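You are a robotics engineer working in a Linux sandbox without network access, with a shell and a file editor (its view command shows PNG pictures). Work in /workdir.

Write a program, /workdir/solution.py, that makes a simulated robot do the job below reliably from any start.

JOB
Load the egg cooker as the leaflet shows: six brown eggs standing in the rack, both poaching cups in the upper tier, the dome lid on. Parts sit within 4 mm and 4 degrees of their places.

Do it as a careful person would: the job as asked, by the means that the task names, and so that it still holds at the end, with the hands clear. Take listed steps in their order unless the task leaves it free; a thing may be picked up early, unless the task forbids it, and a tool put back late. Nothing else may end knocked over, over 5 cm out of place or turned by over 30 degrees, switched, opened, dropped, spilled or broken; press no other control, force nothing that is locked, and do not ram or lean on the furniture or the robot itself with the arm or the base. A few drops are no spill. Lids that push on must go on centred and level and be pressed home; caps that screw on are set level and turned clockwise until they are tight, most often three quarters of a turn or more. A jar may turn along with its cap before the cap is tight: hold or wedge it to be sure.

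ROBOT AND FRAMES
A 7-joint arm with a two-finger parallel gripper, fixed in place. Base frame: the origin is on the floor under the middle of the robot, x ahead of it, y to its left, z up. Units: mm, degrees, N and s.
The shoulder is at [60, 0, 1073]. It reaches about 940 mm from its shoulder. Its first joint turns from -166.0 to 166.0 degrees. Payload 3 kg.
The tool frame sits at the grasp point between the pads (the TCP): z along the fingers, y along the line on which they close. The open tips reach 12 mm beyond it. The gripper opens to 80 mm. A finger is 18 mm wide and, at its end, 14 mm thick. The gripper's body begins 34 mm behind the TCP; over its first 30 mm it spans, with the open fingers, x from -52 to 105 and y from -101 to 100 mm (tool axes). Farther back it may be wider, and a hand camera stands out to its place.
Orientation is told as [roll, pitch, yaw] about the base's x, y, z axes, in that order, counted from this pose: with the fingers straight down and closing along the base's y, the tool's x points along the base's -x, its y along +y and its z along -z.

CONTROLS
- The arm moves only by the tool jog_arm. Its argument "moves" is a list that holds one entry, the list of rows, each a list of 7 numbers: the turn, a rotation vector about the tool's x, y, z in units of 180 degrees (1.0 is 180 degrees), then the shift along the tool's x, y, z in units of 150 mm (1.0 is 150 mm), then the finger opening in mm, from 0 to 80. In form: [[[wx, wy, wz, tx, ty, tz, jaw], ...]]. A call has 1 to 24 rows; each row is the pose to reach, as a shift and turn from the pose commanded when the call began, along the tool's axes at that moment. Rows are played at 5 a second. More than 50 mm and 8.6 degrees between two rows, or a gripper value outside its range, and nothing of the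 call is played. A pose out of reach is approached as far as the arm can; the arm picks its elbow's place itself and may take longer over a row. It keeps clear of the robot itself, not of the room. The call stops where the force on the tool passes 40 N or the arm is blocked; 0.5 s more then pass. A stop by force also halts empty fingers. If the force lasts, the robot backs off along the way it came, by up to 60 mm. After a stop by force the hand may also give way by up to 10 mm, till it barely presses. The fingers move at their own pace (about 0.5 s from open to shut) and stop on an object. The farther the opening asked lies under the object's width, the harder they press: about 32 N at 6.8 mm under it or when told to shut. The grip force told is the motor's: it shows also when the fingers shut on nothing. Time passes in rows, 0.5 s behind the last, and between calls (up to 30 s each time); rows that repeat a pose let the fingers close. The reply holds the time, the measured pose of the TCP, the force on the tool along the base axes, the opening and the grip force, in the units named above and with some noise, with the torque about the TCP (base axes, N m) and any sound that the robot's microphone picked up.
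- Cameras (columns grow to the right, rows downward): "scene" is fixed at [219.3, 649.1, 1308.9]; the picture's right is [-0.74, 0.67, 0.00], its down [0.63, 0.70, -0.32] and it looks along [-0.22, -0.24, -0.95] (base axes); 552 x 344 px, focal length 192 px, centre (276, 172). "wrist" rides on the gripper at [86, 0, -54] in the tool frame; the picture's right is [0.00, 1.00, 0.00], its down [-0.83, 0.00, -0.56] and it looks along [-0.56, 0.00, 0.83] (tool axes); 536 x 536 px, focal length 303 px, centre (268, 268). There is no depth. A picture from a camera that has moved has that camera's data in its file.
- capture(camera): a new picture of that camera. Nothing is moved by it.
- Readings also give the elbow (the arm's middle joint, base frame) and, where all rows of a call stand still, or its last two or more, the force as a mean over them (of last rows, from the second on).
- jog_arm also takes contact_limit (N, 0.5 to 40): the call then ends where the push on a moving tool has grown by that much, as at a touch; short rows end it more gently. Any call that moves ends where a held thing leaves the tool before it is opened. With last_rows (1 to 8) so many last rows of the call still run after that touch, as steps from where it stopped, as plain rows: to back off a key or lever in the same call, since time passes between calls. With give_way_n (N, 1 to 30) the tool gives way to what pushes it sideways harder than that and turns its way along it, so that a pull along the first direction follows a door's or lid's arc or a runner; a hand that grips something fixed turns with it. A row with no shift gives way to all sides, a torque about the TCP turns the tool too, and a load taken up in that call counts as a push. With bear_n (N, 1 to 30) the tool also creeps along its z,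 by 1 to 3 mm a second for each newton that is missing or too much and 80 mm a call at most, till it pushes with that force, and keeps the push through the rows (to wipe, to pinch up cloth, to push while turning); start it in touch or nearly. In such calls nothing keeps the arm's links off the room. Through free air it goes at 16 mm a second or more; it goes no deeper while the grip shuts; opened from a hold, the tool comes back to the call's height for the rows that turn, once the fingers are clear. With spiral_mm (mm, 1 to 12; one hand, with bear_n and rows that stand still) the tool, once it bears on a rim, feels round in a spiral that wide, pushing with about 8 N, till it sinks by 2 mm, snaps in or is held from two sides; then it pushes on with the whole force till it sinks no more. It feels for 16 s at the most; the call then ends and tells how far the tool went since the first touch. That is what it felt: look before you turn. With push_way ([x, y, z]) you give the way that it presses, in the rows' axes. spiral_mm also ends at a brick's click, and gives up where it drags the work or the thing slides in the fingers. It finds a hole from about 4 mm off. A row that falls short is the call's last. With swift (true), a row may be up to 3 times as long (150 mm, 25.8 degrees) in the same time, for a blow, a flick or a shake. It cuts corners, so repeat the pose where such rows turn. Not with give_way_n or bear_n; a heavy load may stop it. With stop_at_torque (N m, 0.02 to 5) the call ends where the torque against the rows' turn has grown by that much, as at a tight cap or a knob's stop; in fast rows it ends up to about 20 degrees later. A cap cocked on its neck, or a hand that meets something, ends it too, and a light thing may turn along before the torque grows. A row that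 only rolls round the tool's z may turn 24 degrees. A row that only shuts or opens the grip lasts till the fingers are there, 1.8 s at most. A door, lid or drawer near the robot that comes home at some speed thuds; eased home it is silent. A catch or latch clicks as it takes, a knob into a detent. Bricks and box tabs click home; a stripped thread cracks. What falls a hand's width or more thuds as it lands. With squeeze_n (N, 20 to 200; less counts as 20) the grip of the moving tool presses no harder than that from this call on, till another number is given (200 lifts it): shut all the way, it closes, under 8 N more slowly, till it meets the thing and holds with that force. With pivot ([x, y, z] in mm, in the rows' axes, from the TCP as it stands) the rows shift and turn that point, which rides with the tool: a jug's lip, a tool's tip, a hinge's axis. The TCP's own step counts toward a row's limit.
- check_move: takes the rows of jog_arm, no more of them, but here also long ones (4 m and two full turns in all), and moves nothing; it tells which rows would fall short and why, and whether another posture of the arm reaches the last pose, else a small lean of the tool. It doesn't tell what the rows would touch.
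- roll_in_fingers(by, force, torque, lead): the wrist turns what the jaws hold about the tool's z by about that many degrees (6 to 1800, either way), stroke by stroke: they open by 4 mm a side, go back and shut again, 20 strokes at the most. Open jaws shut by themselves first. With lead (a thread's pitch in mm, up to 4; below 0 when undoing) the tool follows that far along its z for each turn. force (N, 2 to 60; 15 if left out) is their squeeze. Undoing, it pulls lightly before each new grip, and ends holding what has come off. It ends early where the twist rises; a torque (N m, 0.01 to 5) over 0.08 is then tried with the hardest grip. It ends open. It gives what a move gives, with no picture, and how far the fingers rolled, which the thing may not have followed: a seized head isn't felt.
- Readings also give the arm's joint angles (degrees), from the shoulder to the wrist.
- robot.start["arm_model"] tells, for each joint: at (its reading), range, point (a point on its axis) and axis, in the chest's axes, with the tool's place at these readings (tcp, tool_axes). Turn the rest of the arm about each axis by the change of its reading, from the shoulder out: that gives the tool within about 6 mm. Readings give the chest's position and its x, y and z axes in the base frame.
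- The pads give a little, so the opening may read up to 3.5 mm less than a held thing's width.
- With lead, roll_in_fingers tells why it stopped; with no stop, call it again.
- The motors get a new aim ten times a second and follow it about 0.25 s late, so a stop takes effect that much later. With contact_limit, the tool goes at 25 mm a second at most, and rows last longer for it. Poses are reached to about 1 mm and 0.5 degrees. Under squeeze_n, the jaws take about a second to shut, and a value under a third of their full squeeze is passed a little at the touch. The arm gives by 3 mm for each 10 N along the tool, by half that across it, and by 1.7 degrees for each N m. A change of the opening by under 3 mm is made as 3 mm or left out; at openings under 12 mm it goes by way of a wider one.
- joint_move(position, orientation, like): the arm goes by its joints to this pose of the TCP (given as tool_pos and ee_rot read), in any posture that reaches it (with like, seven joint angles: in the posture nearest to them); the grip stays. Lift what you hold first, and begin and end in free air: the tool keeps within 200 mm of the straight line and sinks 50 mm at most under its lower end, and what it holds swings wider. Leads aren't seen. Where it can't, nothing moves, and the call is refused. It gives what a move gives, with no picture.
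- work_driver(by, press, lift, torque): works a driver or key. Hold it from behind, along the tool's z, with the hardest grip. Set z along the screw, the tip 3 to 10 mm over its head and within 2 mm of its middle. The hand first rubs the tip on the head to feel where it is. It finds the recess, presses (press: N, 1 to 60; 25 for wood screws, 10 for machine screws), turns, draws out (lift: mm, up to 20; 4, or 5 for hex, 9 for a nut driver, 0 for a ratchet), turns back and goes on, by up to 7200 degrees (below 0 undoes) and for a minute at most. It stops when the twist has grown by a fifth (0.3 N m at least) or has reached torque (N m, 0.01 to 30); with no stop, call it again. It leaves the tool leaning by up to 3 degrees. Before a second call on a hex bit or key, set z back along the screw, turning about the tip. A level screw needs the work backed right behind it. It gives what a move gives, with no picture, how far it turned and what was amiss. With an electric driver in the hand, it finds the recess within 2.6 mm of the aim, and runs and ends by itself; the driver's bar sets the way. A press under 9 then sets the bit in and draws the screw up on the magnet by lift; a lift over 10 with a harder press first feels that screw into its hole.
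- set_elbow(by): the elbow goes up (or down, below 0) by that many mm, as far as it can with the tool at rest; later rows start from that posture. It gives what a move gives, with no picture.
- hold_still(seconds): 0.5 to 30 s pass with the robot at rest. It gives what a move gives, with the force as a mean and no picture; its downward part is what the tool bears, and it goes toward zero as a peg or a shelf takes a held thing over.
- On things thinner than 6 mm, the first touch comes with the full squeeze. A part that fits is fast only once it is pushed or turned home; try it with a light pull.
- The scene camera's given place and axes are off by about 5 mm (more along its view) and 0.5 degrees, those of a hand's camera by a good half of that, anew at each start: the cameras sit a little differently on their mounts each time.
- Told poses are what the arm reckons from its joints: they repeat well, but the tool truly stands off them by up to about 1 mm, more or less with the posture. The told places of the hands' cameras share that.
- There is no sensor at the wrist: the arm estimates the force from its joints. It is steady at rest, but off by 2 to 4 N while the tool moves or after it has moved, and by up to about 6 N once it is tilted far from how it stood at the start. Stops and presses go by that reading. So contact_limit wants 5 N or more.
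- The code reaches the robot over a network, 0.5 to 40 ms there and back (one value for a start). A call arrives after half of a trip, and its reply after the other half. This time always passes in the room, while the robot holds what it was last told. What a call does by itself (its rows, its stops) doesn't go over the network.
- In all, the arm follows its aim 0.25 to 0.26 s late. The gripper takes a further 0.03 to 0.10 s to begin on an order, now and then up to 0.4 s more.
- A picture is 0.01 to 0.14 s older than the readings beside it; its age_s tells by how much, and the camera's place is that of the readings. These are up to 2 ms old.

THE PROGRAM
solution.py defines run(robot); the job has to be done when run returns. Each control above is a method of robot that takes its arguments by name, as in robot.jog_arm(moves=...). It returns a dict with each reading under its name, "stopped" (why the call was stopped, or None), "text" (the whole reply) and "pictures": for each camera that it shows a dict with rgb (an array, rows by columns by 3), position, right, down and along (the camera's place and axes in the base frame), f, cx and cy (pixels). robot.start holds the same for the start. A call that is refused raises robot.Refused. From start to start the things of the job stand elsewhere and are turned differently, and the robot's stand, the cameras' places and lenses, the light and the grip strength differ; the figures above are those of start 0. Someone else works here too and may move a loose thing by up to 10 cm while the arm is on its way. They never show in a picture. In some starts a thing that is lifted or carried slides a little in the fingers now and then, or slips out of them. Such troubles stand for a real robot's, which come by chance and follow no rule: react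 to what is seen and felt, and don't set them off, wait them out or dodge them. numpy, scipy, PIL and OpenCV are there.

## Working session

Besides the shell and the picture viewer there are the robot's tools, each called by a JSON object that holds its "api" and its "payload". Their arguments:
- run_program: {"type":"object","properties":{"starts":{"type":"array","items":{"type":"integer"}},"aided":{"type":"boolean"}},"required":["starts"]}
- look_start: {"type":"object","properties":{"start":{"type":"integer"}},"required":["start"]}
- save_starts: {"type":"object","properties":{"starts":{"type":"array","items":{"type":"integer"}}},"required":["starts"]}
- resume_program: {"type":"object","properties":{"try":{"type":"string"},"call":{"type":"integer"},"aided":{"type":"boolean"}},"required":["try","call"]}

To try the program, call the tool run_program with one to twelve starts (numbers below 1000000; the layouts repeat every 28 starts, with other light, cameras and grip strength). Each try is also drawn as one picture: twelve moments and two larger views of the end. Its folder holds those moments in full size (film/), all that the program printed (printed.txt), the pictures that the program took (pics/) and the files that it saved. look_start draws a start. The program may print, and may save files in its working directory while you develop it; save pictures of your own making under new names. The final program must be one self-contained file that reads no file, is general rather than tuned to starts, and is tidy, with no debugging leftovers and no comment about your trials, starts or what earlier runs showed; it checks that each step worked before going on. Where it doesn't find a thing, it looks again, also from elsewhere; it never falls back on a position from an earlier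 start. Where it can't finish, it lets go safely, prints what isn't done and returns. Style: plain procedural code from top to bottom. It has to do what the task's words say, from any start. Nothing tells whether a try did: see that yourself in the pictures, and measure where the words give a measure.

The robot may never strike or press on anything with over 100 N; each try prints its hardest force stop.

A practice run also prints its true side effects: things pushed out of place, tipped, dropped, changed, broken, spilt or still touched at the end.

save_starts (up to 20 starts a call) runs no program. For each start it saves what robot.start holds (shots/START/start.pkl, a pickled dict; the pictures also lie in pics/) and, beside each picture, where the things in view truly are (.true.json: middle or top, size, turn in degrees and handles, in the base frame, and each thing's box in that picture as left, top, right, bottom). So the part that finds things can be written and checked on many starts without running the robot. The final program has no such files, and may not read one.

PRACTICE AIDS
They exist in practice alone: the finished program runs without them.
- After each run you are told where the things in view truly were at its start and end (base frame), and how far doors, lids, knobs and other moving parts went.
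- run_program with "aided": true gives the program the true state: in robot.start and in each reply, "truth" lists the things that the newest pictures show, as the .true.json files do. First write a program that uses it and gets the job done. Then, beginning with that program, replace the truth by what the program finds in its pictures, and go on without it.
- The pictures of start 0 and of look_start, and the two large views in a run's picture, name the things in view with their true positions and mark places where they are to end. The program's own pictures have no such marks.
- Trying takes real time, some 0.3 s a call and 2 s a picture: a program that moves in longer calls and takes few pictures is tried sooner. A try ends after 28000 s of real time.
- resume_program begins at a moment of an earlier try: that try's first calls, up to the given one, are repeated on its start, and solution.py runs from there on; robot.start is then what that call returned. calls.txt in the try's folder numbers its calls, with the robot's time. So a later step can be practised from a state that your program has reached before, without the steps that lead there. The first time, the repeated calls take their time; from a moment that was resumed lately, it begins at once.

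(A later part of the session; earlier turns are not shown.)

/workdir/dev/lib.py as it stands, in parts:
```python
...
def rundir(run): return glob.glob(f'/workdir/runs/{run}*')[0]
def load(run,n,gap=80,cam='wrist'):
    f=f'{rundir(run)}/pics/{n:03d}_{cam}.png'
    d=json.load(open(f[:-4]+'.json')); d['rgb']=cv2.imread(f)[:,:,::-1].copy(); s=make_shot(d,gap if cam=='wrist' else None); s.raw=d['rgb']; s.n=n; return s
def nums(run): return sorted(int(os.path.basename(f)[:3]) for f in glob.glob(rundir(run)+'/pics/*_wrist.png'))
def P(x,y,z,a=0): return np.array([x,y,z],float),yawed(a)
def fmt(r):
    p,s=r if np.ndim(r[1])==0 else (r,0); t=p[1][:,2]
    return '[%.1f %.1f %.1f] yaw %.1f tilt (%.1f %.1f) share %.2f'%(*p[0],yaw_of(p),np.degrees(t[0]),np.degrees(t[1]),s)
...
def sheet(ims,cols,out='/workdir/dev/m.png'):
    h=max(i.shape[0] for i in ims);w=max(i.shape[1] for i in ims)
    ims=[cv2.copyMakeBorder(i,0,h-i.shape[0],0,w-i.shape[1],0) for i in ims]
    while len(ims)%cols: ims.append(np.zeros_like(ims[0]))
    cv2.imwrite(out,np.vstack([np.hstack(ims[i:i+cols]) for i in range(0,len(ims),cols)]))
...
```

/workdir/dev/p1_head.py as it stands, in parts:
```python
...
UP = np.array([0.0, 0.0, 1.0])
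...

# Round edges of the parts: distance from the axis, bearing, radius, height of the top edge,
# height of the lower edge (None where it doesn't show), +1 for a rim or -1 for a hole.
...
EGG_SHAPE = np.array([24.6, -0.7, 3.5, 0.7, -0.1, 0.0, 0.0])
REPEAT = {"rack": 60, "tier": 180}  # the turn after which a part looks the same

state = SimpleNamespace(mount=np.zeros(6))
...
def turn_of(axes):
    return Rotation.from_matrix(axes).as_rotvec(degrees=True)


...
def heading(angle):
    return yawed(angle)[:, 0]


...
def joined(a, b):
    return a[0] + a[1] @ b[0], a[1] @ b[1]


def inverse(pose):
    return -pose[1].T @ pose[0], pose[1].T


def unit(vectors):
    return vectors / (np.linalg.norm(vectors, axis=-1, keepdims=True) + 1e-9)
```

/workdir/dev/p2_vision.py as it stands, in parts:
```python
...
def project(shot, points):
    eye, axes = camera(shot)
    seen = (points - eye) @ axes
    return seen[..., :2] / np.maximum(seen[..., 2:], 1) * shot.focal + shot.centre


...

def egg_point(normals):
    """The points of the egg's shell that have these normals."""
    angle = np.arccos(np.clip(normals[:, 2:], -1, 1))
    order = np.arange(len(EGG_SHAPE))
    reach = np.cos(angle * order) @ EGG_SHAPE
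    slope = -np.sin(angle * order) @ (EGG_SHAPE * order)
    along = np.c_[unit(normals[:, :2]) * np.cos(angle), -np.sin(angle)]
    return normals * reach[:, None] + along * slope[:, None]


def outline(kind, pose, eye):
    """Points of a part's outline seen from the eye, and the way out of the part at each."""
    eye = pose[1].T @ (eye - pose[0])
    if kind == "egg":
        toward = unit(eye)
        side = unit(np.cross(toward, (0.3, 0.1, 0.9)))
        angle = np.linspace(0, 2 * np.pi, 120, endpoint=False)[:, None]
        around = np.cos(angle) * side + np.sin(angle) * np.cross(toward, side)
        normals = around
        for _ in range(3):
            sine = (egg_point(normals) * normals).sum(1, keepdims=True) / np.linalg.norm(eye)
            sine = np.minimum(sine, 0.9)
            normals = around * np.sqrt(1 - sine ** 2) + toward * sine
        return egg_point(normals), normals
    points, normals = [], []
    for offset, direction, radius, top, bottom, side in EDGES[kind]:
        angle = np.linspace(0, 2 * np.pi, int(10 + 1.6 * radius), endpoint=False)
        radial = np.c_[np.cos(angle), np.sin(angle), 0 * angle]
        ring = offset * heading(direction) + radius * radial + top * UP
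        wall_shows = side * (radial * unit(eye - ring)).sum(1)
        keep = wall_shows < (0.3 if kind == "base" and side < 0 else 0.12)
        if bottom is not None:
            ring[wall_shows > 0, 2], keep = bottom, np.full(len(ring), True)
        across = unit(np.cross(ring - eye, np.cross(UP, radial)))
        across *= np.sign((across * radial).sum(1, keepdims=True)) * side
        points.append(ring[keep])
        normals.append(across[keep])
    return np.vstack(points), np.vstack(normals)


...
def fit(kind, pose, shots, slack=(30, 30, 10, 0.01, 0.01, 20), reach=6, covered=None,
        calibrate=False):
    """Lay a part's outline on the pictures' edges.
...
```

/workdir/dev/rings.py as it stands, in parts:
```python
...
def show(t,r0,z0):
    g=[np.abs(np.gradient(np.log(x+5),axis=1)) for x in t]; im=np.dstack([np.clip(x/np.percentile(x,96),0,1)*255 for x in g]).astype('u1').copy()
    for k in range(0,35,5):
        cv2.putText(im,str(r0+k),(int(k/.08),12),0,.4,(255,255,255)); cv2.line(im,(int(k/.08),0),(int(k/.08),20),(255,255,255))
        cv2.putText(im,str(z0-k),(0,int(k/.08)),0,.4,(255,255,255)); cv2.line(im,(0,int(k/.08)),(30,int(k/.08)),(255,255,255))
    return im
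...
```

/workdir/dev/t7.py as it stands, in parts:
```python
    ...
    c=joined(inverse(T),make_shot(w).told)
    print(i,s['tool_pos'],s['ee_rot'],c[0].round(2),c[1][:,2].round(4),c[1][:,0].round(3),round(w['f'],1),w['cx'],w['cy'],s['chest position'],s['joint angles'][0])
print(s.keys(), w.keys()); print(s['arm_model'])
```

```bash
cd /workdir && cat > dev/t8.py <<'EOF'
exec(open('/workdir/dev/lib.py').read())
for run in ('009_start1','009_start3'):
    caps=[float(l.split()[1]) for l in open(rundir(run)+'/calls.txt') if 'capture' in l]
    gos=[l for l in open(rundir(run)+'/printed.txt') if l.startswith('go')]
    out=[]
    G={float(l.split()[1]):l for l in gos}
    ts=np.array(sorted(G))
    for n,t in zip(nums(run)[1:],caps):
        g=G[ts[np.abs(ts-t).argmin()]]; a,b=re.findall(r'\[[^\]]*\]',g.split('->')[1])[:2]
        T=(np.array(eval(a)),Rotation.from_euler('xyz',eval(b),degrees=True).as_matrix()@HAND_DOWN)
        c=joined(inverse(T),load(run,n).told); out.append([n,*c[0]])
    out=np.array(out); print(out[::5].round(1)); print(np.median(out,0))
EOF
python dev/t8.py
```

```text
[[ 4.00e+00  8.78e+01 -1.00e-01 -5.36e+01]
 [ 2.10e+01  8.77e+01 -0.00e+00 -5.37e+01]
 [ 4.30e+01  8.64e+01 -1.10e+00 -5.44e+01]
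 [ 6.30e+01  8.50e+01  2.00e-01 -5.47e+01]
 [ 8.30e+01  8.51e+01 -1.00e+00 -5.46e+01]
 [ 1.04e+02  8.67e+01 -1.30e+00 -5.46e+01]
 [ 1.24e+02  8.52e+01  3.00e-01 -5.48e+01]
 [ 1.43e+02  8.59e+01 -1.40e+00 -5.42e+01]
 [ 1.59e+02  8.72e+01 -8.00e-01 -5.42e+01]
 [ 1.77e+02  8.57e+01 -1.30e+00 -5.46e+01]
 [ 1.95e+02  8.60e+01 -1.10e+00 -5.44e+01]
 [ 2.12e+02  8.78e+01 -6.00e-01 -5.38e+01]]
[119.          86.19349179  -0.60287576 -54.50030793]
[[ 4.00e+00  8.65e+01 -7.00e-01 -5.44e+01]
 [ 2.10e+01  8.63e+01 -8.00e-01 -5.43e+01]
 [ 4.30e+01  8.56e+01 -5.00e-01 -5.45e+01]
 [ 6.30e+01  8.58e+01  6.00e-01 -5.46e+01]
 [ 8.30e+01  8.54e+01  3.00e-01 -5.44e+01]
 [ 1.04e+02  8.53e+01 -7.00e-01 -5.48e+01]
 [ 1.24e+02  8.61e+01  9.00e-01 -5.44e+01]
 [ 1.43e+02  8.49e+01 -4.00e-01 -5.45e+01]
 [ 1.59e+02  8.60e+01 -9.00e-01 -5.48e+01]
 [ 1.77e+02  8.55e+01 -2.00e-01 -5.44e+01]
 [ 1.95e+02  8.51e+01 -2.00e-01 -5.47e+01]
 [ 2.11e+02  8.64e+01 -1.00e+00 -5.45e+01]]
[119.          85.75029939  -0.31096837 -54.4510297 ]
```

```bash
cd /workdir && cat > dev/t8.py <<'EOF'
exec(open('/workdir/dev/lib.py').read())
np.set_printoptions(suppress=True,linewidth=160)
for run in ('009_start1','009_start3'):
    caps=[float(l.split()[1]) for l in open(rundir(run)+'/calls.txt') if 'capture' in l]
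    gos=[l for l in open(rundir(run)+'/printed.txt') if l.startswith('go')]
    out=[];A=[];B=[]
    G={float(l.split()[1]):l for l in gos}
    ts=np.array(sorted(G))
    for n,t in zip(nums(run)[1:],caps):
        g=G[ts[np.abs(ts-t).argmin()]]; a,b=re.findall(r'\[[^\]]*\]',g.split('->')[1])[:2]
        T=(np.array(eval(a)),Rotation.from_euler('xyz',eval(b),degrees=True).as_matrix()@HAND_DOWN)
        s=load(run,n); A.append(np.c_[T[1],np.eye(3)]); B.append(s.told[0]-T[0]); out.append([n,*T[0],*(s.told[0]-T[0]-T[1]@[86,0,-54.5]),*turn_of(s.told[1]@np.linalg.inv(AX)@T[1].T)])
    out=np.array(out); print(out[::3].round(2))
    x,res,_,_=np.linalg.lstsq(np.vstack(A),np.concatenate(B),rcond=None); print(x,np.sqrt(res/len(B)/3))
EOF
python dev/t8.py
```

```text
[[   4.    329.8   539.6  1079.7     0.85    1.76    0.26   -0.      0.12   -0.04]
 [  15.    361.3   581.3   839.7     0.4     1.43   -0.01    0.02    0.06   -0.01]
 [  26.    212.4   695.8   849.9     0.49    1.13   -0.15    0.06    0.05    0.04]
 [  38.    399.6   547.6   807.6     0.76    1.24    0.4    -0.02    0.03    0.06]
 [  53.    169.6   739.6   885.2     0.35    1.05    0.35    0.09    0.05   -0.02]
 [  63.    410.9   597.2   898.      0.42    0.95    0.25    0.01   -0.03   -0.02]
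 [  76.    372.    632.8   824.9     0.56    1.05   -0.05    0.13    0.      0.07]
 [  87.    126.5   784.6   850.2     0.21    1.25   -0.25    0.09   -0.02    0.02]
 [  99.    322.8   617.6   808.3     0.68    1.25    0.15    0.07    0.06    0.02]
 [ 113.    122.8   696.6   884.3     0.55    1.05    0.05    0.12   -0.02    0.02]
 [ 124.    311.4   565.5   897.8     0.23    0.83    0.3     0.14    0.      0.09]
 [ 137.    350.    531.1   824.5     0.66    1.5     0.25    0.05    0.06    0.04]
 [ 146.    361.5   581.8   930.5     0.51    1.67    0.09    0.01    0.1    -0.  ]
 [ 157.    360.7   582.    950.      0.66    1.41    0.43    0.04    0.09    0.03]
 [ 165.    361.4   581.5   964.5     0.57    1.37    0.46    0.03    0.04    0.06]
 [ 177.    393.4   553.    900.1     0.65    1.11    0.05    0.07    0.01   -0.  ]
 [ 186.    648.1   314.    839.9     0.57    1.3     0.1     0.05    0.02    0.03]
 [ 197.    328.3   611.6   875.9     0.82    0.93   -0.05    0.1     0.05    0.05]
 [ 210.    640.8   521.5   998.5     0.63    1.64    0.36    0.09    0.      0.08]
 [ 216.    361.6   582.6   936.8     0.63    1.67    0.27   -0.     -0.01    0.03]]
[ 86.2246704   -0.029464   -54.12959428   0.42548065   1.22410506   0.46119849] [0.16538428]
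[[   4.    330.6   539.7  1080.1    -0.37    0.74    0.2    -0.01    0.06    0.09]
 [  15.    377.8   590.6   839.9    -0.27    0.89    0.26   -0.      0.04    0.14]
 [  26.    225.8   700.6   850.1    -0.91    0.55   -0.2     0.08    0.03    0.13]
 [  38.    415.6   554.4   807.4    -0.6     0.41   -0.05    0.04    0.07    0.13]
 [  53.    182.7   745.    884.8    -0.75    0.46    0.      0.03    0.01    0.12]
 [  63.    427.3   604.8   897.1    -0.35    0.49    0.05    0.08    0.04    0.13]
 [  76.    390.4   641.    824.3    -0.52    0.24    0.25    0.05    0.04    0.14]
 [  87.    140.9   790.    850.6    -0.81    0.34   -0.05    0.1     0.07    0.14]
 [  99.    340.7   627.    807.6    -0.38    0.53    0.05    0.05    0.07    0.1 ]
 [ 113.    136.9   701.9   884.5    -0.45    0.25   -0.05    0.05   -0.01    0.13]
 [ 124.    327.4   576.1   897.7    -0.76    0.5    -0.1     0.06    0.04    0.09]
 [ 136.    365.3   539.8   824.5    -0.37    0.25    0.05    0.08    0.02    0.12]
 [ 145.    377.8   590.6   930.7    -0.61    0.81    0.26   -0.03    0.06    0.12]
 [ 157.    377.4   590.6   950.5    -0.31    0.55   -0.07   -0.01    0.05    0.1 ]
 [ 164.    377.7   589.7   965.7    -0.14    0.94    0.03    0.02    0.08    0.08]
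 [ 177.    409.4   559.6   900.     -0.27    0.49   -0.15    0.06    0.1     0.09]
 [ 186.    679.5   315.6   840.     -0.29    0.79   -0.1     0.05    0.04    0.1 ]
 [ 197.    346.    621.1   876.3    -0.37    0.38   -0.05    0.07    0.02    0.13]
 [ 209.    638.    519.    999.6    -0.45    0.89    0.06    0.02    0.09    0.11]
 [ 215.    378.    590.5   936.7    -0.44    0.98    0.07   -0.      0.04    0.17]]
[ 86.20093731  -0.00898327 -54.22519061  -0.62066124   0.6313825    0.24424327] [0.14456725]
```

```bash
cd /workdir && python - <<'EOF'
p='dev/p2_vision.py'; s=open(p).read()
old=s[s.index('def egg_point'):s.index('def outline')]
s=s.replace(old,'''def egg_point(normals):
    """The points of the egg's shell that have these normals."""
    flat = np.linalg.norm(normals[:, :2], axis=1)
    radius, height = EGG_PROFILE[(np.c_[flat, normals[:, 2]] @ EGG_PROFILE.T).argmax(1)].T
    return np.c_[unit(normals[:, :2]) * radius[:, None], height]


''')
s=s.replace('''        ring = offset * heading(direction) + radius * radial + top * UP
        wall_shows = side * (radial * unit(eye - ring)).sum(1)
        keep = wall_shows < (0.3 if kind == "base" and side < 0 else 0.12)
        if bottom is not None:
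            ring[wall_shows > 0, 2], keep = bottom, np.full(len(ring), True)
''','''        ring = offset * heading(direction) + radius * radial + height * UP
        wall_shows = side * (radial * unit(eye - ring)).sum(1)
        keep = wall_shows < (0.3 if kind == "base" and side < 0 else 0.12) if upper else wall_shows > 0.12
''')
s=s.replace("for offset, direction, radius, top, bottom, side in EDGES[kind]:","for offset, direction, radius, height, upper, side in EDGES[kind]:")
open(p,'w').write(s)
p='dev/p1_head.py'; s=open(p).read()
old=s[s.index('# Round edges'):s.index('REPEAT =')]
s=s.replace(old,'''# Round edges of the parts: distance from the axis, bearing, radius, height, whether it is the
# upper edge of its wall, and +1 for a rim or -1 for a hole.
EDGES = {
    "base": [(0, 0, 94.7, 60, True, 1), (0, 0, 74.9, 43.8, True, -1)],
    "rack": [(0, 0, 80, 4, True, 1)]
    + [(52, a, 16, 4, True, -1) for a in range(0, 360, 60)]
    + [(r, a, 3.5, 4, True, -1) for r in (24, 68) for a in range(30, 360, 60)],
    "tier": [(0, 0, 87.7, 71, True, 1)]
    + [(44, a, 25.5, 70, True, -1) for a in (0, 180)]
    + [(r, a + b, 3, 70, True, -1) for a in (90, 270)
       for r, b in ((40, 0), (62, 0), (56.5, 22.9), (56.5, -22.9))],
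    "cup": [(0, 0, 29, 29, True, 1), (0, 0, 29, 15, False, 1)],
    "knob": [(0, 0, 15.6, 79.3, True, 1), (0, 0, 13.5, 58, False, 1)],
}
EDGES["lid"] = EDGES["knob"] + [(0, 0, 88.3, 5.5, True, 1), (0, 0, 88.3, 0, False, 1),
                                (0, 0, 85, 5.5, True, -1), (0, 0, 85, 0, False, -1)]
# The egg's radius and height from its tip down to its blunt end.
EGG_PROFILE = np.array([(20.8 * np.sin(a) * (1 - 0.15 * np.cos(a)), 28 * np.cos(a))
                        for a in np.linspace(0, np.pi, 150)])
''')
open(p,'w').write(s)
EOF
cat > dev/t9.py <<'EOF'
exec(open('/workdir/dev/lib.py').read())
for kind,pose,ns in (('tier',P(497,385,748,-27),(40,43,45,49,52,54)),('base',P(404,612,740),(3,6,8,12,15,17,19)),('base',P(404,612,740),(6,8,12,17,19)),('base',P(404,612,740),(6,8,12,17)),('rack',P(274,855,748,-28),(21,24,26,28))):
    state.mount=np.zeros(6)
    r=fit(kind,pose,[load('005',n) for n in ns],(5,5,5,.01,.01,2),reach=10,calibrate=True); print(kind,fmt(r),state.mount.round(2))
state.mount=np.array([ 1.54,-0.26,-7.58,0.18,-0.27,0.08])
S=[load('005',n) for n in (66,68,71,73)]
for r0 in (15.2,15.6,16):
  for r1 in (12.5,13.5,14.5):
    for z in (58,60,62):
        EDGES['knob']=[(0,0,r0,79.3,True,1),(0,0,r1,z,False,1)]
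        print(r0,r1,z,fmt(fit('knob',P(647,527.5,749),S,(3,3,3,.01,.01,.01),reach=4)))
sheet([cv2.resize(s.raw[:,:,::-1][int(v)-50:int(v)+50,int(u)-50:int(u)+50],None,fx=4,fy=4,interpolation=cv2.INTER_CUBIC) for s in S for u,v in [project(s,np.array([647,527.5,818]))]],4)
EOF
python dev/t9.py
```

```text
tier [495.7 384.9 748.5] yaw -26.9 tilt (-0.0 -0.0) share 0.93 [ 1.33 -0.12 -7.59  0.2  -0.21 -0.05]
base [402.8 611.7 740.6] yaw -0.0 tilt (0.0 0.0) share 0.96 [-0.23 -1.23 -7.22 -0.07  0.17 -0.52]
base [402.8 611.7 740.8] yaw -0.0 tilt (0.0 0.0) share 0.98 [-0.74 -0.51 -7.37  0.11  0.3  -0.47]
base [402.8 611.7 740.8] yaw -0.0 tilt (0.0 0.0) share 0.98 [-0.77 -0.58 -7.35  0.09  0.3  -0.47]
rack [272.7 853.1 750.0] yaw -28.0 tilt (-0.0 0.0) share 0.98 [-0.19  0.28 -8.4   0.05  0.18 -0.11]
15.2 12.5 58 [647.3 526.8 749.1] yaw 0.0 tilt (0.0 -0.0) share 0.92
15.2 12.5 60 [647.3 526.8 749.2] yaw 0.0 tilt (0.0 -0.0) share 0.80
15.2 12.5 62 [647.3 526.8 749.3] yaw 0.0 tilt (0.0 -0.0) share 0.78
15.2 13.5 58 [647.2 526.8 749.6] yaw 0.0 tilt (0.0 -0.0) share 0.92
15.2 13.5 60 [647.3 526.8 749.1] yaw 0.0 tilt (0.0 -0.0) share 0.89
15.2 13.5 62 [647.3 526.8 749.2] yaw 0.0 tilt (0.0 -0.0) share 0.81
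15.2 14.5 58 [647.3 526.8 749.9] yaw 0.0 tilt (0.0 0.0) share 0.81
15.2 14.5 60 [647.3 526.8 749.5] yaw 0.0 tilt (0.0 -0.0) share 0.86
15.2 14.5 62 [647.3 526.8 749.3] yaw 0.0 tilt (0.0 -0.0) share 0.81
15.6 12.5 58 [647.3 526.9 748.6] yaw -0.0 tilt (0.0 -0.0) share 0.89
15.6 12.5 60 [647.3 526.9 749.1] yaw 0.0 tilt (0.0 -0.0) share 0.79
15.6 12.5 62 [647.3 526.9 749.3] yaw 0.0 tilt (0.0 -0.0) share 0.77
15.6 13.5 58 [647.3 526.9 749.4] yaw -0.0 tilt (0.0 -0.0) share 0.95
15.6 13.5 60 [647.3 526.9 748.9] yaw 0.0 tilt (0.0 -0.0) share 0.85
15.6 13.5 62 [647.3 526.9 749.1] yaw 0.0 tilt (0.0 -0.0) share 0.81
15.6 14.5 58 [647.3 526.9 749.7] yaw -0.0 tilt (0.0 -0.0) share 0.82
15.6 14.5 60 [647.3 526.9 749.3] yaw 0.0 tilt (0.0 -0.0) share 0.87
15.6 14.5 62 [647.3 526.9 749.2] yaw 0.0 tilt (0.0 -0.0) share 0.82
16 12.5 58 [647.3 526.9 747.9] yaw -0.0 tilt (0.0 -0.0) share 0.81
16 12.5 60 [647.3 526.9 748.6] yaw 0.0 tilt (0.0 -0.0) share 0.76
16 12.5 62 [647.3 526.9 749.0] yaw 0.0 tilt (0.0 -0.0) share 0.78
16 13.5 58 [647.3 527.0 748.9] yaw -0.0 tilt (0.0 -0.0) share 0.95
16 13.5 60 [647.3 527.0 747.9] yaw -0.0 tilt (-0.0 -0.0) share 0.79
16 13.5 62 [647.3 527.0 748.6] yaw 0.0 tilt (0.0 -0.0) share 0.79
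16 14.5 58 [647.3 526.9 749.4] yaw 0.0 tilt (0.0 -0.0) share 0.87
16 14.5 60 [647.3 527.0 748.8] yaw 0.0 tilt (0.0 -0.0) share 0.88
16 14.5 62 [647.3 527.0 748.7] yaw 0.0 tilt (-0.0 -0.0) share 0.81
```

View /workdir/dev/m.png

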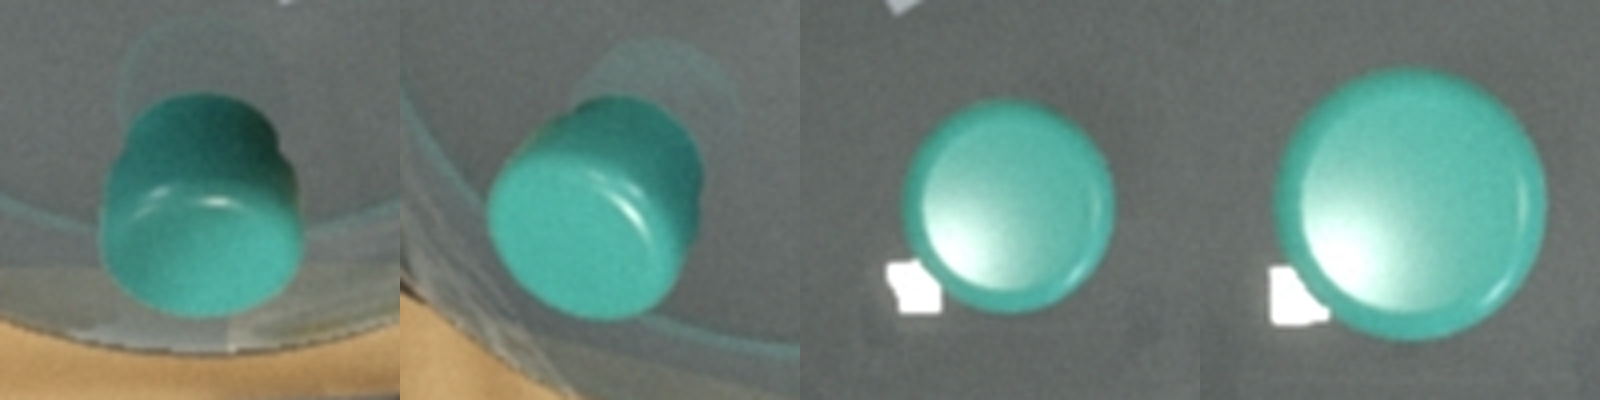

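```bash
cd /workdir && cat > dev/p1_head.py <<'EOF'
"""Load the egg cooker as its leaflet shows: rack, six eggs, upper tier, two cups, lid.

Units are mm, degrees and N. A pose is a pair (point, axes) in the base frame; a part's
origin is the middle of its foot, an egg's is its middle. Parts are found by laying their
known outlines on the pictures of the hand's camera, which is first calibrated on the cooker.
"""
from types import SimpleNamespace

import cv2
import numpy as np
from scipy.ndimage import map_coordinates, maximum_filter, uniform_filter1d
from scipy.optimize import least_squares
from scipy.spatial.transform import Rotation

UP = np.array([0.0, 0.0, 1.0])
UPRIGHT = np.eye(3)
HAND_DOWN = np.diag([-1.0, 1.0, -1.0])
CAMERA_PLACE = np.array([86.2, 0.0, -54.2])
CAMERA_AXES = np.array([[0, 1, 0], [-0.8271, 0, -0.5621], [-0.5621, 0, 0.8271]]).T

# Round edges of the parts: distance from the axis, bearing, radius, height, whether it is the
# upper edge of its wall, and +1 for a rim or -1 for a hole.
EDGES = {
    "base": [(0, 0, 94.7, 60, True, 1), (0, 0, 74.9, 43.8, True, -1)],
    "rack": [(0, 0, 80, 4, True, 1)]
    + [(52, a, 16, 4, True, -1) for a in range(0, 360, 60)]
    + [(r, a, 3.5, 4, True, -1) for r in (24, 68) for a in range(30, 360, 60)],
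    "tier": [(0, 0, 87.7, 71, True, 1)]
    + [(44, a, 25.5, 70, True, -1) for a in (0, 180)]
    + [(r, a + b, 3, 70, True, -1) for a in (90, 270)
       for r, b in ((40, 0), (62, 0), (56.5, 22.9), (56.5, -22.9))],
    "cup": [(0, 0, 29, 29, True, 1), (0, 0, 29, 15, False, 1)],
    "knob": [(0, 0, 15.9, 79.3, True, 1), (0, 0, 13.5, 58, False, 1)],
}
EDGES["lid"] = EDGES["knob"] + [(0, 0, 88.3, 5.5, True, 1), (0, 0, 88.3, 0, False, 1),
                                (0, 0, 85, 5.5, True, -1), (0, 0, 85, 0, False, -1)]
# The egg's radius and height from its tip down to its blunt end.
EGG_PROFILE = np.array([(20.8 * np.sin(a) * (1 - 0.15 * np.cos(a)), 28 * np.cos(a))
                        for a in np.linspace(0, np.pi, 150)])
# The bulk of the parts as stacks of flat rings: height, inner radius, outer radius.
BULK = {
    "base": [(60, 88, 95), (52, 81.5, 95)],
    "rack": [(3, 0, 80)] + [(z, 0, 6) for z in range(11, 52, 8)],
    "tier": [(z, 86, 88) for z in (20, 40)] + [(68, 0, 88), (78, 84, 86)]
    + [(z, 0, 6) for z in range(75, 108, 8)],
    "cup": [(z, 0, 29) for z in (15, 22, 29)],
    "lid": [(30, 0, 88), (50, 0, 75), (58, 0, 50), (82, 0, 16)],
    "egg": [(z, 0, r) for r, z in EGG_PROFILE[6::12]],
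}
REPEAT = {"rack": 60, "tier": 180}  # the turn after which a part looks the same
COUNT = {"rack": 1, "egg": 6, "tier": 1, "cup": 2, "lid": 1}
# The share of a part's outline that has to lie on edges for the part to count as seen.
SURE = {"base": 0.55, "rack": 0.5, "tier": 0.5, "cup": 0.5, "egg": 0.5, "lid": 0.3}
# How a part is gripped: height over its origin, leans of the hand to choose from, opening in
# the open and in the cooker, width between the pads, squeeze.
GRIPS = {
    "rack": SimpleNamespace(height=33, leans=(34, 42, 50), wide=50, narrow=40, width=11.5, squeeze=40),
    "egg": SimpleNamespace(height=1, leans=(0, 12, 24), wide=54, narrow=47, width=39.7, squeeze=20),
    "tier": SimpleNamespace(height=93, leans=(34, 42), wide=50, narrow=40, width=11.5, squeeze=60),
    "cup": SimpleNamespace(height=30, leans=(0, 12, 24), wide=76, narrow=68, width=57, squeeze=20),
    "lid": SimpleNamespace(height=75, leans=(25, 35, 45), wide=60, narrow=60, width=31, squeeze=60),
}
# Where a part belongs: on what, how far from its axis, how high over its origin.
SEATS = {"rack": ("base", 0, 44), "egg": ("rack", 52, 23), "tier": ("base", 0, 52),
         "cup": ("tier", 44, 54), "lid": ("tier", 0, 70)}

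state = SimpleNamespace()


class Slipped(Exception):
    """The part is not between the fingers."""


class Stuck(Exception):
    """The job can't be carried on."""


# ---------------------------------------------------------------- geometry

def turn(vector):
    return Rotation.from_rotvec(vector, degrees=True).as_matrix()


def turn_of(axes):
    return Rotation.from_matrix(axes).as_rotvec(degrees=True)


def yawed(angle):
    return turn(UP * angle)


def heading(angle):
    angle = np.radians(angle)
    return np.stack([np.cos(angle), np.sin(angle), 0 * angle], -1)


def bearing(vector):
    return np.degrees(np.arctan2(vector[1], vector[0]))


def wrapped(angle, period=360):
    return (angle + period / 2) % period - period / 2


def apart(a, b):
    return np.hypot(a[0] - b[0], a[1] - b[1])


def at_height(point, z):
    return np.array([point[0], point[1], z])


def raised(pose, height):
    return pose[0] + height * UP, pose[1]


def yaw_of(axes):
    return bearing((axes[0, 0] + axes[1, 1], axes[1, 0] - axes[0, 1]))


def tilt_of(axes):
    """The shortest turn that takes the upright to the z axis, as a rotation vector."""
    return unit(np.cross(UP, axes[:, 2])) * np.degrees(np.arccos(np.clip(axes[2, 2], -1, 1)))


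def joined(a, b):
    return a[0] + a[1] @ b[0], a[1] @ b[1]


def inverse(pose):
    return -pose[1].T @ pose[0], pose[1].T


def unit(vectors):
    return vectors / (np.linalg.norm(vectors, axis=-1, keepdims=True) + 1e-9)


EOF
cat > dev/p2_vision.py <<'EOF'
# ---------------------------------------------------------------- pictures

def make_shot(picture, tool=None, gap=None):
    """A picture with its camera; the hand's camera comes with the tool's pose and opening."""
    place = np.array(picture["position"], float)
    axes = np.array([picture["right"], picture["down"], picture["along"]], float).T
    if tool is not None:
        place = tool[0] + axes @ CAMERA_AXES.T @ CAMERA_PLACE
    shot = SimpleNamespace(
        rgb=cv2.GaussianBlur(picture["rgb"].astype(np.float32), (0, 0), 0.6), told=(place, axes),
        focal=picture["f"], centre=np.array([picture["cx"], picture["cy"]]) - 0.5, tool=tool)
    shot.clear = np.zeros(shot.rgb.shape[:2], np.uint8)
    shot.clear[3:-3, 3:-3] = 1
    if tool is not None:
        hide_hand(shot, gap)
    return shot


def hide_hand(shot, gap):
    """Strike the fingers and the gripper's body out of a picture of the hand's camera."""
    blocks = [[(x, side * (gap / 2 + y), z) for x in (-10, 10) for y, z in section]
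              for side in (-1, 1)
              for section in ([(-1.5, 13), (16, 13), (16, -7), (-1.5, -7)],
                              [(6, -2), (17, -2), (29, -20), (29, -45), (6, -45)])]
    blocks.append([(9, y, z) for y in (-90, 90) for z in (-32, -60)])
    place, axes = joined((CAMERA_PLACE, CAMERA_AXES), mount())
    for block in blocks:
        seen = (np.array(block) - place) @ axes
        corners = seen[:, :2] / seen[:, 2:] * shot.focal + shot.centre
        cv2.fillConvexPoly(shot.clear, cv2.convexHull(corners.astype(np.int32)), 0)


def mount():
    """How the hand's camera truly sits, relative to its told pose."""
    return state.mount[:3], turn(state.mount[3:])


def camera(shot):
    return shot.told if shot.tool is None else joined(shot.told, mount())


def project(shot, points):
    eye, axes = camera(shot)
    seen = (points - eye) @ axes
    return seen[..., :2] / np.maximum(seen[..., 2:], 1) * shot.focal + shot.centre


def ground_point(shot, pixel, z):
    """Where the ray through a pixel is at height z."""
    eye, axes = camera(shot)
    ray = axes @ np.append((pixel - shot.centre) / shot.focal, 1)
    return eye + ray * (z - eye[2]) / min(ray[2], -0.1)


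def sample(image, pixels):
    if image.ndim == 3:
        return np.stack([sample(image[..., k], pixels) for k in range(3)], -1)
    return map_coordinates(image, [pixels[..., 1], pixels[..., 0]], order=1, mode="nearest")


def tone(kind, rgb):
    """A measure that is higher on the part than around it, in light and in shadow."""
    red, green, blue = np.moveaxis(rgb, -1, 0)
    if kind in ("base", "knob", "lid"):
        return (green - red) / (green + red + 20) * (3 if kind == "lid" else 1)
    if kind in ("rack", "tier"):
        return 0.5 * np.log(rgb.min(-1) + 15)
    return (red - blue) / (red + blue + 20)


# ---------------------------------------------------------------- outlines and their fit

def egg_point(normals):
    """The points of the egg's shell that have these normals."""
    flat = np.linalg.norm(normals[:, :2], axis=1)
    radius, height = EGG_PROFILE[(np.c_[flat, normals[:, 2]] @ EGG_PROFILE.T).argmax(1)].T
    return np.c_[unit(normals[:, :2]) * radius[:, None], height]


def outline(kind, pose, eye, holes=True):
    """Points of a part's outline seen from the eye, and the way out of the part at each."""
    eye = pose[1].T @ (eye - pose[0])
    if kind == "egg":
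        toward = unit(eye)
        side = unit(np.cross(toward, (0.3, 0.1, 0.9)))
        around = heading(np.arange(0, 360, 3)) @ np.array([side, np.cross(toward, side), toward])
        normals = around
        for _ in range(3):
            sine = (egg_point(normals) * normals).sum(1, keepdims=True) / np.linalg.norm(eye)
            sine = np.minimum(sine, 0.9)
            normals = around * np.sqrt(1 - sine ** 2) + toward * sine
        return egg_point(normals), normals
    points, normals = [], []
    for offset, direction, radius, height, upper, side in EDGES[kind]:
        if offset and not holes:
            continue
        radial = heading(np.linspace(0, 360, int(10 + 1.6 * radius), endpoint=False))
        ring = offset * heading(direction) + radius * radial + height * UP
        wall_shows = side * (radial * unit(eye - ring)).sum(1)
        keep = (wall_shows < (0.3 if kind == "base" and side < 0 else 0.12)) == upper
        across = unit(np.cross(ring - eye, np.cross(UP, radial)))
        across *= np.sign((across * radial).sum(1, keepdims=True)) * side
        points.append(ring[keep])
        normals.append(across[keep])
    return np.vstack(points), np.vstack(normals)


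def hidden(thing, shot, points):
    """Which of a thing's points other things hide; an egg doesn't show against an egg either."""
    eye = camera(shot)[0]
    covered = np.zeros(len(points), bool)
    if thing.kind == "egg" and thing is not state.held:  # its foot is in the holder or the rack
        covered = points[:, 2] < thing.pose[0][2] - 16
    for other in state.things:
        if other is thing or other.kind == "lid":
            continue
        place, axes = joined(shot.tool, state.grip) if other is state.held else other.pose
        start, ways = (eye - place) @ axes, (points - eye) @ axes
        depth = 3 if other.kind == thing.kind else 1
        for height, inner, outer in BULK[other.kind]:
            share = (height - start[2]) / (ways[:, 2] - 1e-6)
            radius = np.linalg.norm(start[:2] + share[:, None] * ways[:, :2], axis=1)
            covered |= (share > 0) & (share < depth) & (radius > inner - 0.5) & (radius < outer + 1.5)
    return covered


def match_edges(thing, pose, shot, reach):
    """For each outline point in view: the picture's edge within reach (px) across the outline."""
    eye, axes = camera(shot)
    points, normals = outline(thing.kind, pose, eye)
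    placed = pose[0] + points @ pose[1].T
    pixels = project(shot, placed)
    shown = (sample(shot.clear, pixels) > 0.5) & ~hidden(thing, shot, placed)
    points, pixels = points[shown], pixels[shown]
    across = unit((normals[shown] @ pose[1].T @ axes)[:, :2])
    steps = np.arange(-reach - 2.5, reach + 2.6, 0.25)
    colours = sample(shot.rgb, pixels[:, None] + steps[:, None] * across[:, None])
    if thing.kind == "lid" and len(points):  # its foot ring is faint behind the glass
        colours = uniform_filter1d(colours, 5, axis=0)
    level, steps = tone(thing.kind, colours), steps[4:-4]
    drop = level[:, :-8] - level[:, 8:]
    best = (drop * (np.abs(steps) <= reach) * (1 - 0.3 * np.abs(steps) / reach)).argmax(1)
    change = np.linalg.norm(colours[:, 2:-6] - colours[:, 6:-2], axis=-1)
    change *= np.abs(steps - steps[best, None]) <= 1.5
    weight = np.maximum(change - 0.5 * change.max(1, keepdims=True), 0) + 1e-9
    found = drop[np.arange(len(best)), best] > 0.035
    edges = pixels + across * ((weight * steps).sum(1) / weight.sum(1))[:, None]
    return SimpleNamespace(shot=shot, points=points[found], edges=edges[found],
                           across=across[found], shown=len(points))


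def fit(thing, shots, slack=(10, 10, 5, 2, 2, 5), reach=6, pose=None, calibrate=False):
    """Lay a thing's outline on the pictures' edges, starting from its pose or the one given.

    slack tells how far the pose may be off (shift and turn, base axes) and reach how far an
    edge is sought (px). With calibrate the mount of the hand's camera is fitted too. Returns the
    pose and the share of the outline in view that lies on an edge, in the worst picture.
    """
    pose = pose or thing.pose
    slack = np.r_[slack, 0.3, (4, 4, 8, 0.5, 0.5, 0.5) if calibrate else ()]
    slack[5] = slack[5] if thing.kind in REPEAT else 0.01
    change = np.zeros(len(slack))

    def changed(values):
        if calibrate:
            state.mount = values[7:].copy()
        return pose[0] + values[:3], turn(values[3:6]) @ pose[1]

    def misses(values):
        point, axes = changed(values)
        return [((project(m.shot, point + m.points @ axes.T) - m.edges) * m.across).sum(1) + values[6]
                for m in matches]

    for width in (reach, reach, reach * 0.6, 3, 2, 2):
        matches = [match_edges(thing, changed(change), shot, max(width, 2)) for shot in shots]
        if sum(len(m.points) for m in matches) < 15:
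            return pose, 0.0
        for _ in range(2):
            weight = 0.4 / np.hypot(max(width / 5, 0.4), np.concatenate(misses(change)))
            change = least_squares(lambda v: np.r_[np.concatenate(misses(v)) * weight, v / slack],
                                   change, x_scale=slack, max_nfev=3).x
    shares = [(np.abs(miss) < 1).sum() / max(m.shown, 25) for m, miss in zip(matches, misses(change))]
    return changed(change), min(shares)


EOF
cat > dev/p3_find.py <<'EOF'
# ---------------------------------------------------------------- finding things

def new_thing(kind, pose):
    return SimpleNamespace(kind=kind, pose=pose, seat=None)


def slopes(kind, shot, blur):
    """The rise of a kind's tone to the right and downward, and where the picture is clear."""
    level = cv2.GaussianBlur(tone(kind, shot.rgb), (0, 0), blur)
    down, right = np.gradient(level * blur)
    return np.dstack([right, down, shot.clear])


def edge_scores(kind, shot, slope, points, axes, holes):
    """How well a part's outline lies on edges if it stands at each of these nearby points."""
    eye, view = camera(shot)
    rim, normals = outline(kind, (points.mean(0), axes), eye, holes)
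    every = 1 if holes else max(len(rim) // 40, 1)
    across = unit((normals[::every] @ axes.T @ view)[:, :2])
    pixels = project(shot, points[:, None] + rim[::every] @ axes.T)
    pixels = np.rint(np.clip(pixels, 0, np.array(slope.shape[1::-1]) - 1)).astype(int)
    seen = slope[pixels[..., 1], pixels[..., 0]]
    drop = np.tanh(-(seen[..., :2] * across).sum(-1) / 0.04) * seen[..., 2]
    return drop.sum(1) / np.maximum(seen[..., 2].sum(1), 0.7 * len(across))


def candidates(kind, shot, centre, radius, most):
    """The likeliest upright poses of a part within a radius of the centre, at its height."""
    kind = "knob" if kind == "lid" else kind
    pixel = np.linalg.norm(camera(shot)[0] - centre) / shot.focal
    step = max(2.5 * pixel, 2.0)
    slope = slopes(kind, shot, 0.7 * step / pixel)
    offsets = np.arange(-radius, radius + step, step)
    grid = centre + np.dstack(np.meshgrid(offsets, offsets, 0))
    scores = np.zeros(grid.shape[:2])
    for i in range(0, len(offsets), 24):
        for j in range(0, len(offsets), 24):
            tile = grid[i:i + 24, j:j + 24]
            scores[i:i + 24, j:j + 24] = edge_scores(
                kind, shot, slope, tile.reshape(-1, 3), UPRIGHT, False).reshape(tile.shape[:2])
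    peaks = (scores == maximum_filter(scores, int(30 / step))) & (scores > 0.25)
    poses = []
    for point in grid[peaks][np.argsort(-scores[peaks])[:most]]:
        yaw = max(range(0, REPEAT.get(kind, 1), 3),
                  key=lambda a: edge_scores(kind, shot, slope, point[None], yawed(a), True)[0])
        poses.append((point, yawed(yaw)))
    return poses


def right_colour(kind, pose, shot):
    """Eggs are brown, cups yellow and the lid's knob is teal; the others go by their shape."""
    if kind not in ("egg", "cup", "lid"):
        return True
    height = {"egg": 3, "cup": 24, "lid": 75}[kind]
    spots = pose[0] + height * pose[1][:, 2] + 10 * heading(np.arange(0, 360, 20))
    red, green, blue = np.median(sample(shot.rgb, project(shot, spots)), 0)
    warm, yellow = (red - green) / (red + green + 10), (green - blue) / (green + blue + 10)
    if kind == "lid":
        return warm < -0.05
    return warm > 0 and (yellow > 0.42 if kind == "cup" else warm > 0.08 and 0.05 < yellow < 0.5)


def find(kind, shot, centre, radius):
    """The poses of all parts of a kind that show near the centre, the clearest first."""
    found = []
    for pose in candidates(kind, shot, centre, radius, COUNT.get(kind, 1) + 4):
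        if right_colour(kind, pose, shot):
            slack = (10, 10, 10, 2, 2, 5) if kind in REPEAT else (10, 10, 1, 0.3, 0.3, 1)
            found.append(fit(new_thing(kind, pose), [shot], slack))
    poses = []
    for pose, share in sorted(found, key=lambda result: -result[1]):
        if share > SURE[kind] and all(apart(pose[0], other[0]) > 35 for other in poses):
            poses.append(pose)
    return poses


def spot_base(shot):
    """The cooker's base in a picture, at whatever height it stands, and how well it fits."""
    teal = (tone("base", shot.rgb) > 0.12) & (shot.clear > 0)
    boxes = cv2.connectedComponentsWithStats(teal.astype(np.uint8))[2][1:]
    best = (None, 0.0)
    for left, top, width, height, _ in sorted(boxes, key=lambda box: -box[4])[:3]:
        for drop in 150 * 1.1 ** np.arange(18):
            z = camera(shot)[0][2] - drop
            centre = ground_point(shot, np.array([left + width / 2, top + height / 2]), z) - 60 * UP
            size = 190 * shot.focal / np.linalg.norm(centre - camera(shot)[0])
            if 0.6 < max(width, height) / size < 1.7:
                for pose in candidates("base", shot, centre, 60, 1):
                    result = fit(new_thing("base", pose), [shot], (30, 30, 30, 0.3, 0.3, 1))
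                    best = max(best, result, key=lambda r: r[1])
    return best


def lamp_bearing(shot, base):
    """The bearing of the orange lamp on the base's wall, or None if it doesn't show."""
    angles = np.arange(0, 360, 0.25)
    wall = base + 93 * heading(angles)
    pixels = project(shot, wall + np.arange(18, 37)[:, None, None] * UP)
    shows = (heading(angles) * unit(camera(shot)[0] - wall)).sum(1) > 0.35
    orange = uniform_filter1d(-tone("base", sample(shot.rgb, pixels)), 5, axis=0)
    middle = uniform_filter1d(orange, 24, mode="wrap")
    contrast = middle - np.maximum(np.roll(middle, 40, 1), np.roll(middle, -40, 1))
    contrast *= shows & (sample(shot.clear, pixels) > 0.5) & (middle > 0.05)
    row, column = np.unravel_index(contrast.argmax(), contrast.shape)
    if contrast[row, column] < 0.2:
        return None
    near = np.arange(-32, 33)
    profile = orange[row].take(column + near, mode="wrap")
    weight = np.clip(profile - middle[row, column] + 0.7 * contrast[row, column],
                     0, 0.4 * contrast[row, column])
    return angles[column] + 0.25 * (weight @ near) / weight.sum()


EOF
cat > dev/lib.py <<'EOF'
import glob, json, re, ast, os, pickle, time
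for f in sorted(glob.glob('/workdir/dev/p[1-9]_*.py')): exec(compile(open(f).read(),f,'exec'))
np.set_printoptions(suppress=True,linewidth=170)
state.mount=np.zeros(6); state.things=[]; state.held=None
def rundir(run): return glob.glob(f'/workdir/runs/{run}*')[0]
def toolpose(d):
    R=np.array([d['right'],d['down'],d['along']]).T@CAMERA_AXES.T; return np.array(d['position'])-R@CAMERA_PLACE,R
def loadf(f,gap=80):
    d=json.load(open(f[:-4]+'.json')); d['rgb']=cv2.imread(f)[:,:,::-1].copy()
    s=make_shot(d,toolpose(d),gap) if 'wrist' in f else make_shot(d); s.raw=d['rgb']; s.n=os.path.basename(f)[:3]; return s
def load(run,n,gap=80,cam='wrist'): return loadf(f'{rundir(run)}/pics/{n:03d}_{cam}.png',gap)
def nums(run): return sorted(int(os.path.basename(f)[:3]) for f in glob.glob(rundir(run)+'/pics/*_wrist.png'))
def P(x,y,z,a=0): return np.array([x,y,z],float),yawed(a)
def fmt(r):
    p,s=r if np.ndim(r[1])==0 else (r,0)
    if p is None: return 'None'
    t=p[1][:,2]
    return '[%.1f %.1f %.1f] yaw %.1f tilt (%.1f %.1f) share %.2f'%(*p[0],yaw_of(p[1]),np.degrees(np.arcsin(t[0])),np.degrees(np.arcsin(t[1])),s)
def draw(shot,items,sc=1.5):
    im=cv2.resize(shot.raw[:,:,::-1],None,fx=sc,fy=sc,interpolation=cv2.INTER_CUBIC)
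    cl=cv2.resize(shot.clear,im.shape[1::-1]); im[cv2.Canny(cl*255,10,20)>0]=(255,0,255)
    for th,pose in items:
        if isinstance(th,str): th=new_thing(th,pose)
        m=match_edges(th,pose,shot,2); pts,_=outline(th.kind,pose,camera(shot)[0]); w=pose[0]+pts@pose[1].T; h=hidden(th,shot,w)
        for u,hh in zip(project(shot,w),h): cv2.circle(im,tuple(int(x) for x in np.clip((u+.5)*sc,-9,3000)),1,(255,80,0) if hh else (0,0,255),-1)
        u=project(shot,pose[0]+m.points@pose[1].T); ok=np.abs(((u-m.edges)*m.across).sum(1))<1
        for q in u[ok]: cv2.circle(im,tuple(int(x) for x in (q+.5)*sc),1,(0,255,0),-1)
    cv2.putText(im,str(shot.n),(5,18),0,.6,(0,255,255),2)
    return im
def sheet(ims,cols,out='/workdir/dev/m.png'):
    h=max(i.shape[0] for i in ims);w=max(i.shape[1] for i in ims)
    ims=[cv2.copyMakeBorder(i,0,h-i.shape[0],0,w-i.shape[1],0) for i in ims]
    while len(ims)%cols: ims.append(np.zeros_like(ims[0]))
    cv2.imwrite(out,np.vstack([np.hstack(ims[i:i+cols]) for i in range(0,len(ims),cols)]))
EOF
cat > dev/t10.py <<'EOF'
exec(open('/workdir/dev/lib.py').read())
for i in range(28):
    s=pickle.load(open(f'shots/{i}/start.pkl','rb')); out=[]
    T=[t for c in ('scene','wrist') for t in json.load(open(f'shots/{i}/pics/000_{c}.true.json'))['things'] if 'base' in t['name']][0]
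    for c in ('scene','wrist'):
        p=s['pictures'][c]; shot=make_shot(p,toolpose(p),80) if c=='wrist' else make_shot(p); t0=time.time(); r=spot_base(shot)
        out.append('%s %.2f %.1fs'%(None if r[0] is None else (r[0][0]-at_height(T['centre'],740)).round(0),r[1],time.time()-t0))
    l=lamp_bearing(shot,r[0][0]) if r[0] else None
    print(i,out,None if l is None else round(wrapped(l+90-T['yaw']),1), round(wrapped(bearing(camera(shot)[0]-T['centre'])+90-T['yaw'])))
EOF
python dev/t10.py
```

```text
0 ['[-13.  -0.  -7.] 0.93 1.3s', '[ 5. -1. -5.] 0.99 1.3s'] 0.2 -28
1 ['[-2.  1. -9.] 0.83 0.5s', '[ 3.  2. -3.] 0.99 1.3s'] 0.6 -24
2 ['[-2. -1. -1.] 0.88 0.5s', '[10.  2. -2.] 1.00 1.2s'] -1.1 18
3 ['[ -7.   4. -27.] 0.81 0.3s', '[1. 5. 2.] 0.97 1.2s'] 0.3 -19
4 ['[ -6.   1. -14.] 0.97 0.8s', '[-3. -5. -2.] 1.00 1.1s'] None 30
5 ['[-10.   3. -13.] 1.00 0.9s', '[ 2. -1.  2.] 0.99 1.3s'] 0.8 -20
6 ['[-8.  2. -0.] 0.94 0.9s', '[ 2. -3. -5.] 0.85 2.3s'] 0.4 -35
7 ['[ -0.  -0. -13.] 0.87 1.0s', '[-1. -2.  6.] 1.00 1.8s'] 0.8 -15
8 ['[ -0.   4. -24.] 0.85 0.7s', '[ 0. -1. -1.] 0.97 1.7s'] 0.5 -19
9 ['[ -4.   6. -14.] 0.93 0.7s', '[ 664.  329. -380.] 0.21 0.6s'] None 33
10 ['[ 3.  4. -1.] 0.91 1.6s', '[ 0.  0. -8.] 1.00 1.2s'] 1.5 -27
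11 ['[ -5.  -3. -22.] 0.98 0.5s', '[ 3. -4. -6.] 0.91 1.5s'] 0.9 -34
12 ['[  9. -15. -32.] 0.87 0.7s', '[13.  1. -8.] 1.00 1.5s'] 1.5 -44
13 ['[-1.  4. -8.] 0.99 0.5s', '[ 860.  293. -371.] 0.39 0.4s'] None 45
14 ['[  4.  -2. -17.] 0.90 0.8s', '[ 6.  2. -2.] 0.96 1.1s'] 0.7 -11
15 ['[ -1.   8. -18.] 0.94 0.9s', '[ 32.   8. -15.] 0.99 1.8s'] -2.3 -12
16 ['[ -3.   2. -10.] 0.86 0.5s', '[ 5. -0. -3.] 1.00 1.9s'] 1.3 -18
17 ['[ -9.  -3. -23.] 1.00 0.4s', '[ 542.  205. -357.] 0.27 0.1s'] None 47
18 ['[ 6.  2. -6.] 1.00 0.8s', '[ 33.   8. -13.] 0.87 1.6s'] -1.0 -25
19 ['[  2.  -2. -21.] 0.83 0.6s', 'None 0.00 0.6s'] None 35
20 ['[  1.   5. -24.] 1.00 0.6s', 'None 0.00 0.5s'] None 28
21 ['[ 5. -2.  4.] 0.99 0.9s', '[ 682.  269. -444.] 0.28 0.7s'] None 45
22 ['[  6.  11. -14.] 0.96 0.6s', '[ 564.  172. -349.] 0.26 0.2s'] None 57
23 ['[  9.   9. -11.] 0.88 0.5s', '[ 1.  1. -4.] 1.00 1.7s'] 0.6 -2
24 ['[ -8.  -2. -18.] 0.91 0.6s', '[17.  5. -7.] 1.00 1.4s'] -1.0 -24
25 ['[-8. 16. -9.] 0.86 0.7s', '[ 7.  3. -7.] 1.00 2.1s'] 2.2 -29
26 ['[  0.  -5. -24.] 1.00 0.6s', '[ 2.  0. -1.] 1.00 1.5s'] -0.1 5
27 ['[ 4.  1. -2.] 0.98 1.0s', '[ 1. -0.  4.] 0.99 1.1s'] -0.1 -18
```

```bash
cd /workdir && cat > dev/t11.py <<'EOF'
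exec(open('/workdir/dev/lib.py').read())
ims=[]
for run,n,m in (('009_start1',4,-5.6),('009_start2',4,0),('009_start3',4,-.6),('009_start4',4,0),('005',31,-7.5),('005',56,-7.5)):
    state.mount=np.array([0,0,m,0,0,0.]); s=load(run,n); items=[]; c=ground_point(s,s.centre,748)
    for kind in ('rack','egg','tier','cup','lid'):
        t0=time.time(); F=find(kind,s,c+UP*(35 if kind=='egg' else 0),330); items+=[(kind,p) for p in F]
        print(run,kind,'%.1fs'%(time.time()-t0),[(p[0].round(0).tolist(),round(fit(new_thing(kind,p),[s])[1],2)) for p in F])
    ims.append(draw(s,items,1.15))
sheet(ims,3)
EOF
python dev/t11.py
```

```text
009_start1 rack 1.5s [([286.0, 851.0, 749.0], np.float64(0.99))]
009_start1 egg 1.1s [([126.0, 700.0, 783.0], np.float64(1.0)), ([169.0, 655.0, 783.0], np.float64(1.0)), ([171.0, 743.0, 783.0], np.float64(1.0)), ([128.0, 788.0, 783.0], np.float64(0.99)), ([213.0, 698.0, 783.0], np.float64(1.0)), ([83.0, 745.0, 783.0], np.float64(1.0))]
009_start1 tier 2.3s [([485.0, 385.0, 751.0], np.float64(0.96))]
009_start1 cup 0.7s []
009_start1 lid 1.1s [([643.0, 522.0, 748.0], np.float64(0.78))]
009_start2 rack 1.6s [([274.0, 829.0, 743.0], np.float64(0.98))]
009_start2 egg 1.0s [([74.0, 724.0, 783.0], np.float64(1.0)), ([157.0, 634.0, 783.0], np.float64(1.0)), ([202.0, 675.0, 783.0], np.float64(1.0)), ([160.0, 720.0, 783.0], np.float64(1.0)), ([115.0, 679.0, 783.0], np.float64(1.0)), ([118.0, 765.0, 783.0], np.float64(0.95))]
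009_start2 tier 1.5s [([506.0, 361.0, 744.0], np.float64(0.95))]
009_start2 cup 0.5s []
009_start2 lid 0.9s [([647.0, 513.0, 746.0], np.float64(0.78))]
009_start3 rack 1.7s [([296.0, 852.0, 748.0], np.float64(0.99))]
009_start3 egg 1.4s [([181.0, 654.0, 783.0], np.float64(1.0)), ([138.0, 699.0, 783.0], np.float64(1.0)), ([95.0, 743.0, 783.0], np.float64(0.99)), ([183.0, 742.0, 783.0], np.float64(0.99)), ([226.0, 698.0, 783.0], np.float64(0.99)), ([139.0, 786.0, 783.0], np.float64(0.97))]
009_start3 tier 2.4s [([510.0, 362.0, 748.0], np.float64(0.68))]
009_start3 cup 0.5s []
009_start3 lid 0.9s [([640.0, 518.0, 748.0], np.float64(0.78))]
009_start4 rack 1.5s [([273.0, 859.0, 751.0], np.float64(0.98))]
009_start4 egg 1.0s [([130.0, 691.0, 783.0], np.float64(0.99)), ([178.0, 651.0, 783.0], np.float64(0.99)), ([218.0, 698.0, 783.0], np.float64(0.99)), ([170.0, 739.0, 783.0], np.float64(0.98)), ([82.0, 731.0, 783.0], np.float64(0.97)), ([122.0, 779.0, 783.0], np.float64(0.95))]
009_start4 tier 2.0s [([487.0, 395.0, 750.0], np.float64(0.97))]
009_start4 cup 0.4s []
009_start4 lid 0.7s [([635.0, 542.0, 748.0], np.float64(0.85))]
005 rack 2.0s [([272.0, 853.0, 749.0], np.float64(0.97))]
005 egg 1.5s [([218.0, 692.0, 783.0], np.float64(1.0)), ([122.0, 772.0, 783.0], np.float64(1.0)), ([170.0, 732.0, 783.0], np.float64(1.0)), ([130.0, 685.0, 783.0], np.float64(1.0)), ([82.0, 725.0, 783.0], np.float64(1.0)), ([177.0, 645.0, 783.0], np.float64(0.98))]
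005 tier 1.6s []
005 cup 0.8s []
005 lid 0.7s []
005 rack 1.5s []
005 egg 1.3s [([590.0, 256.0, 783.0], np.float64(0.78)), ([655.0, 316.0, 783.0], np.float64(0.72))]
005 tier 1.0s []
005 cup 1.2s [([586.0, 253.0, 748.0], np.float64(1.0))]
005 lid 0.6s []
```

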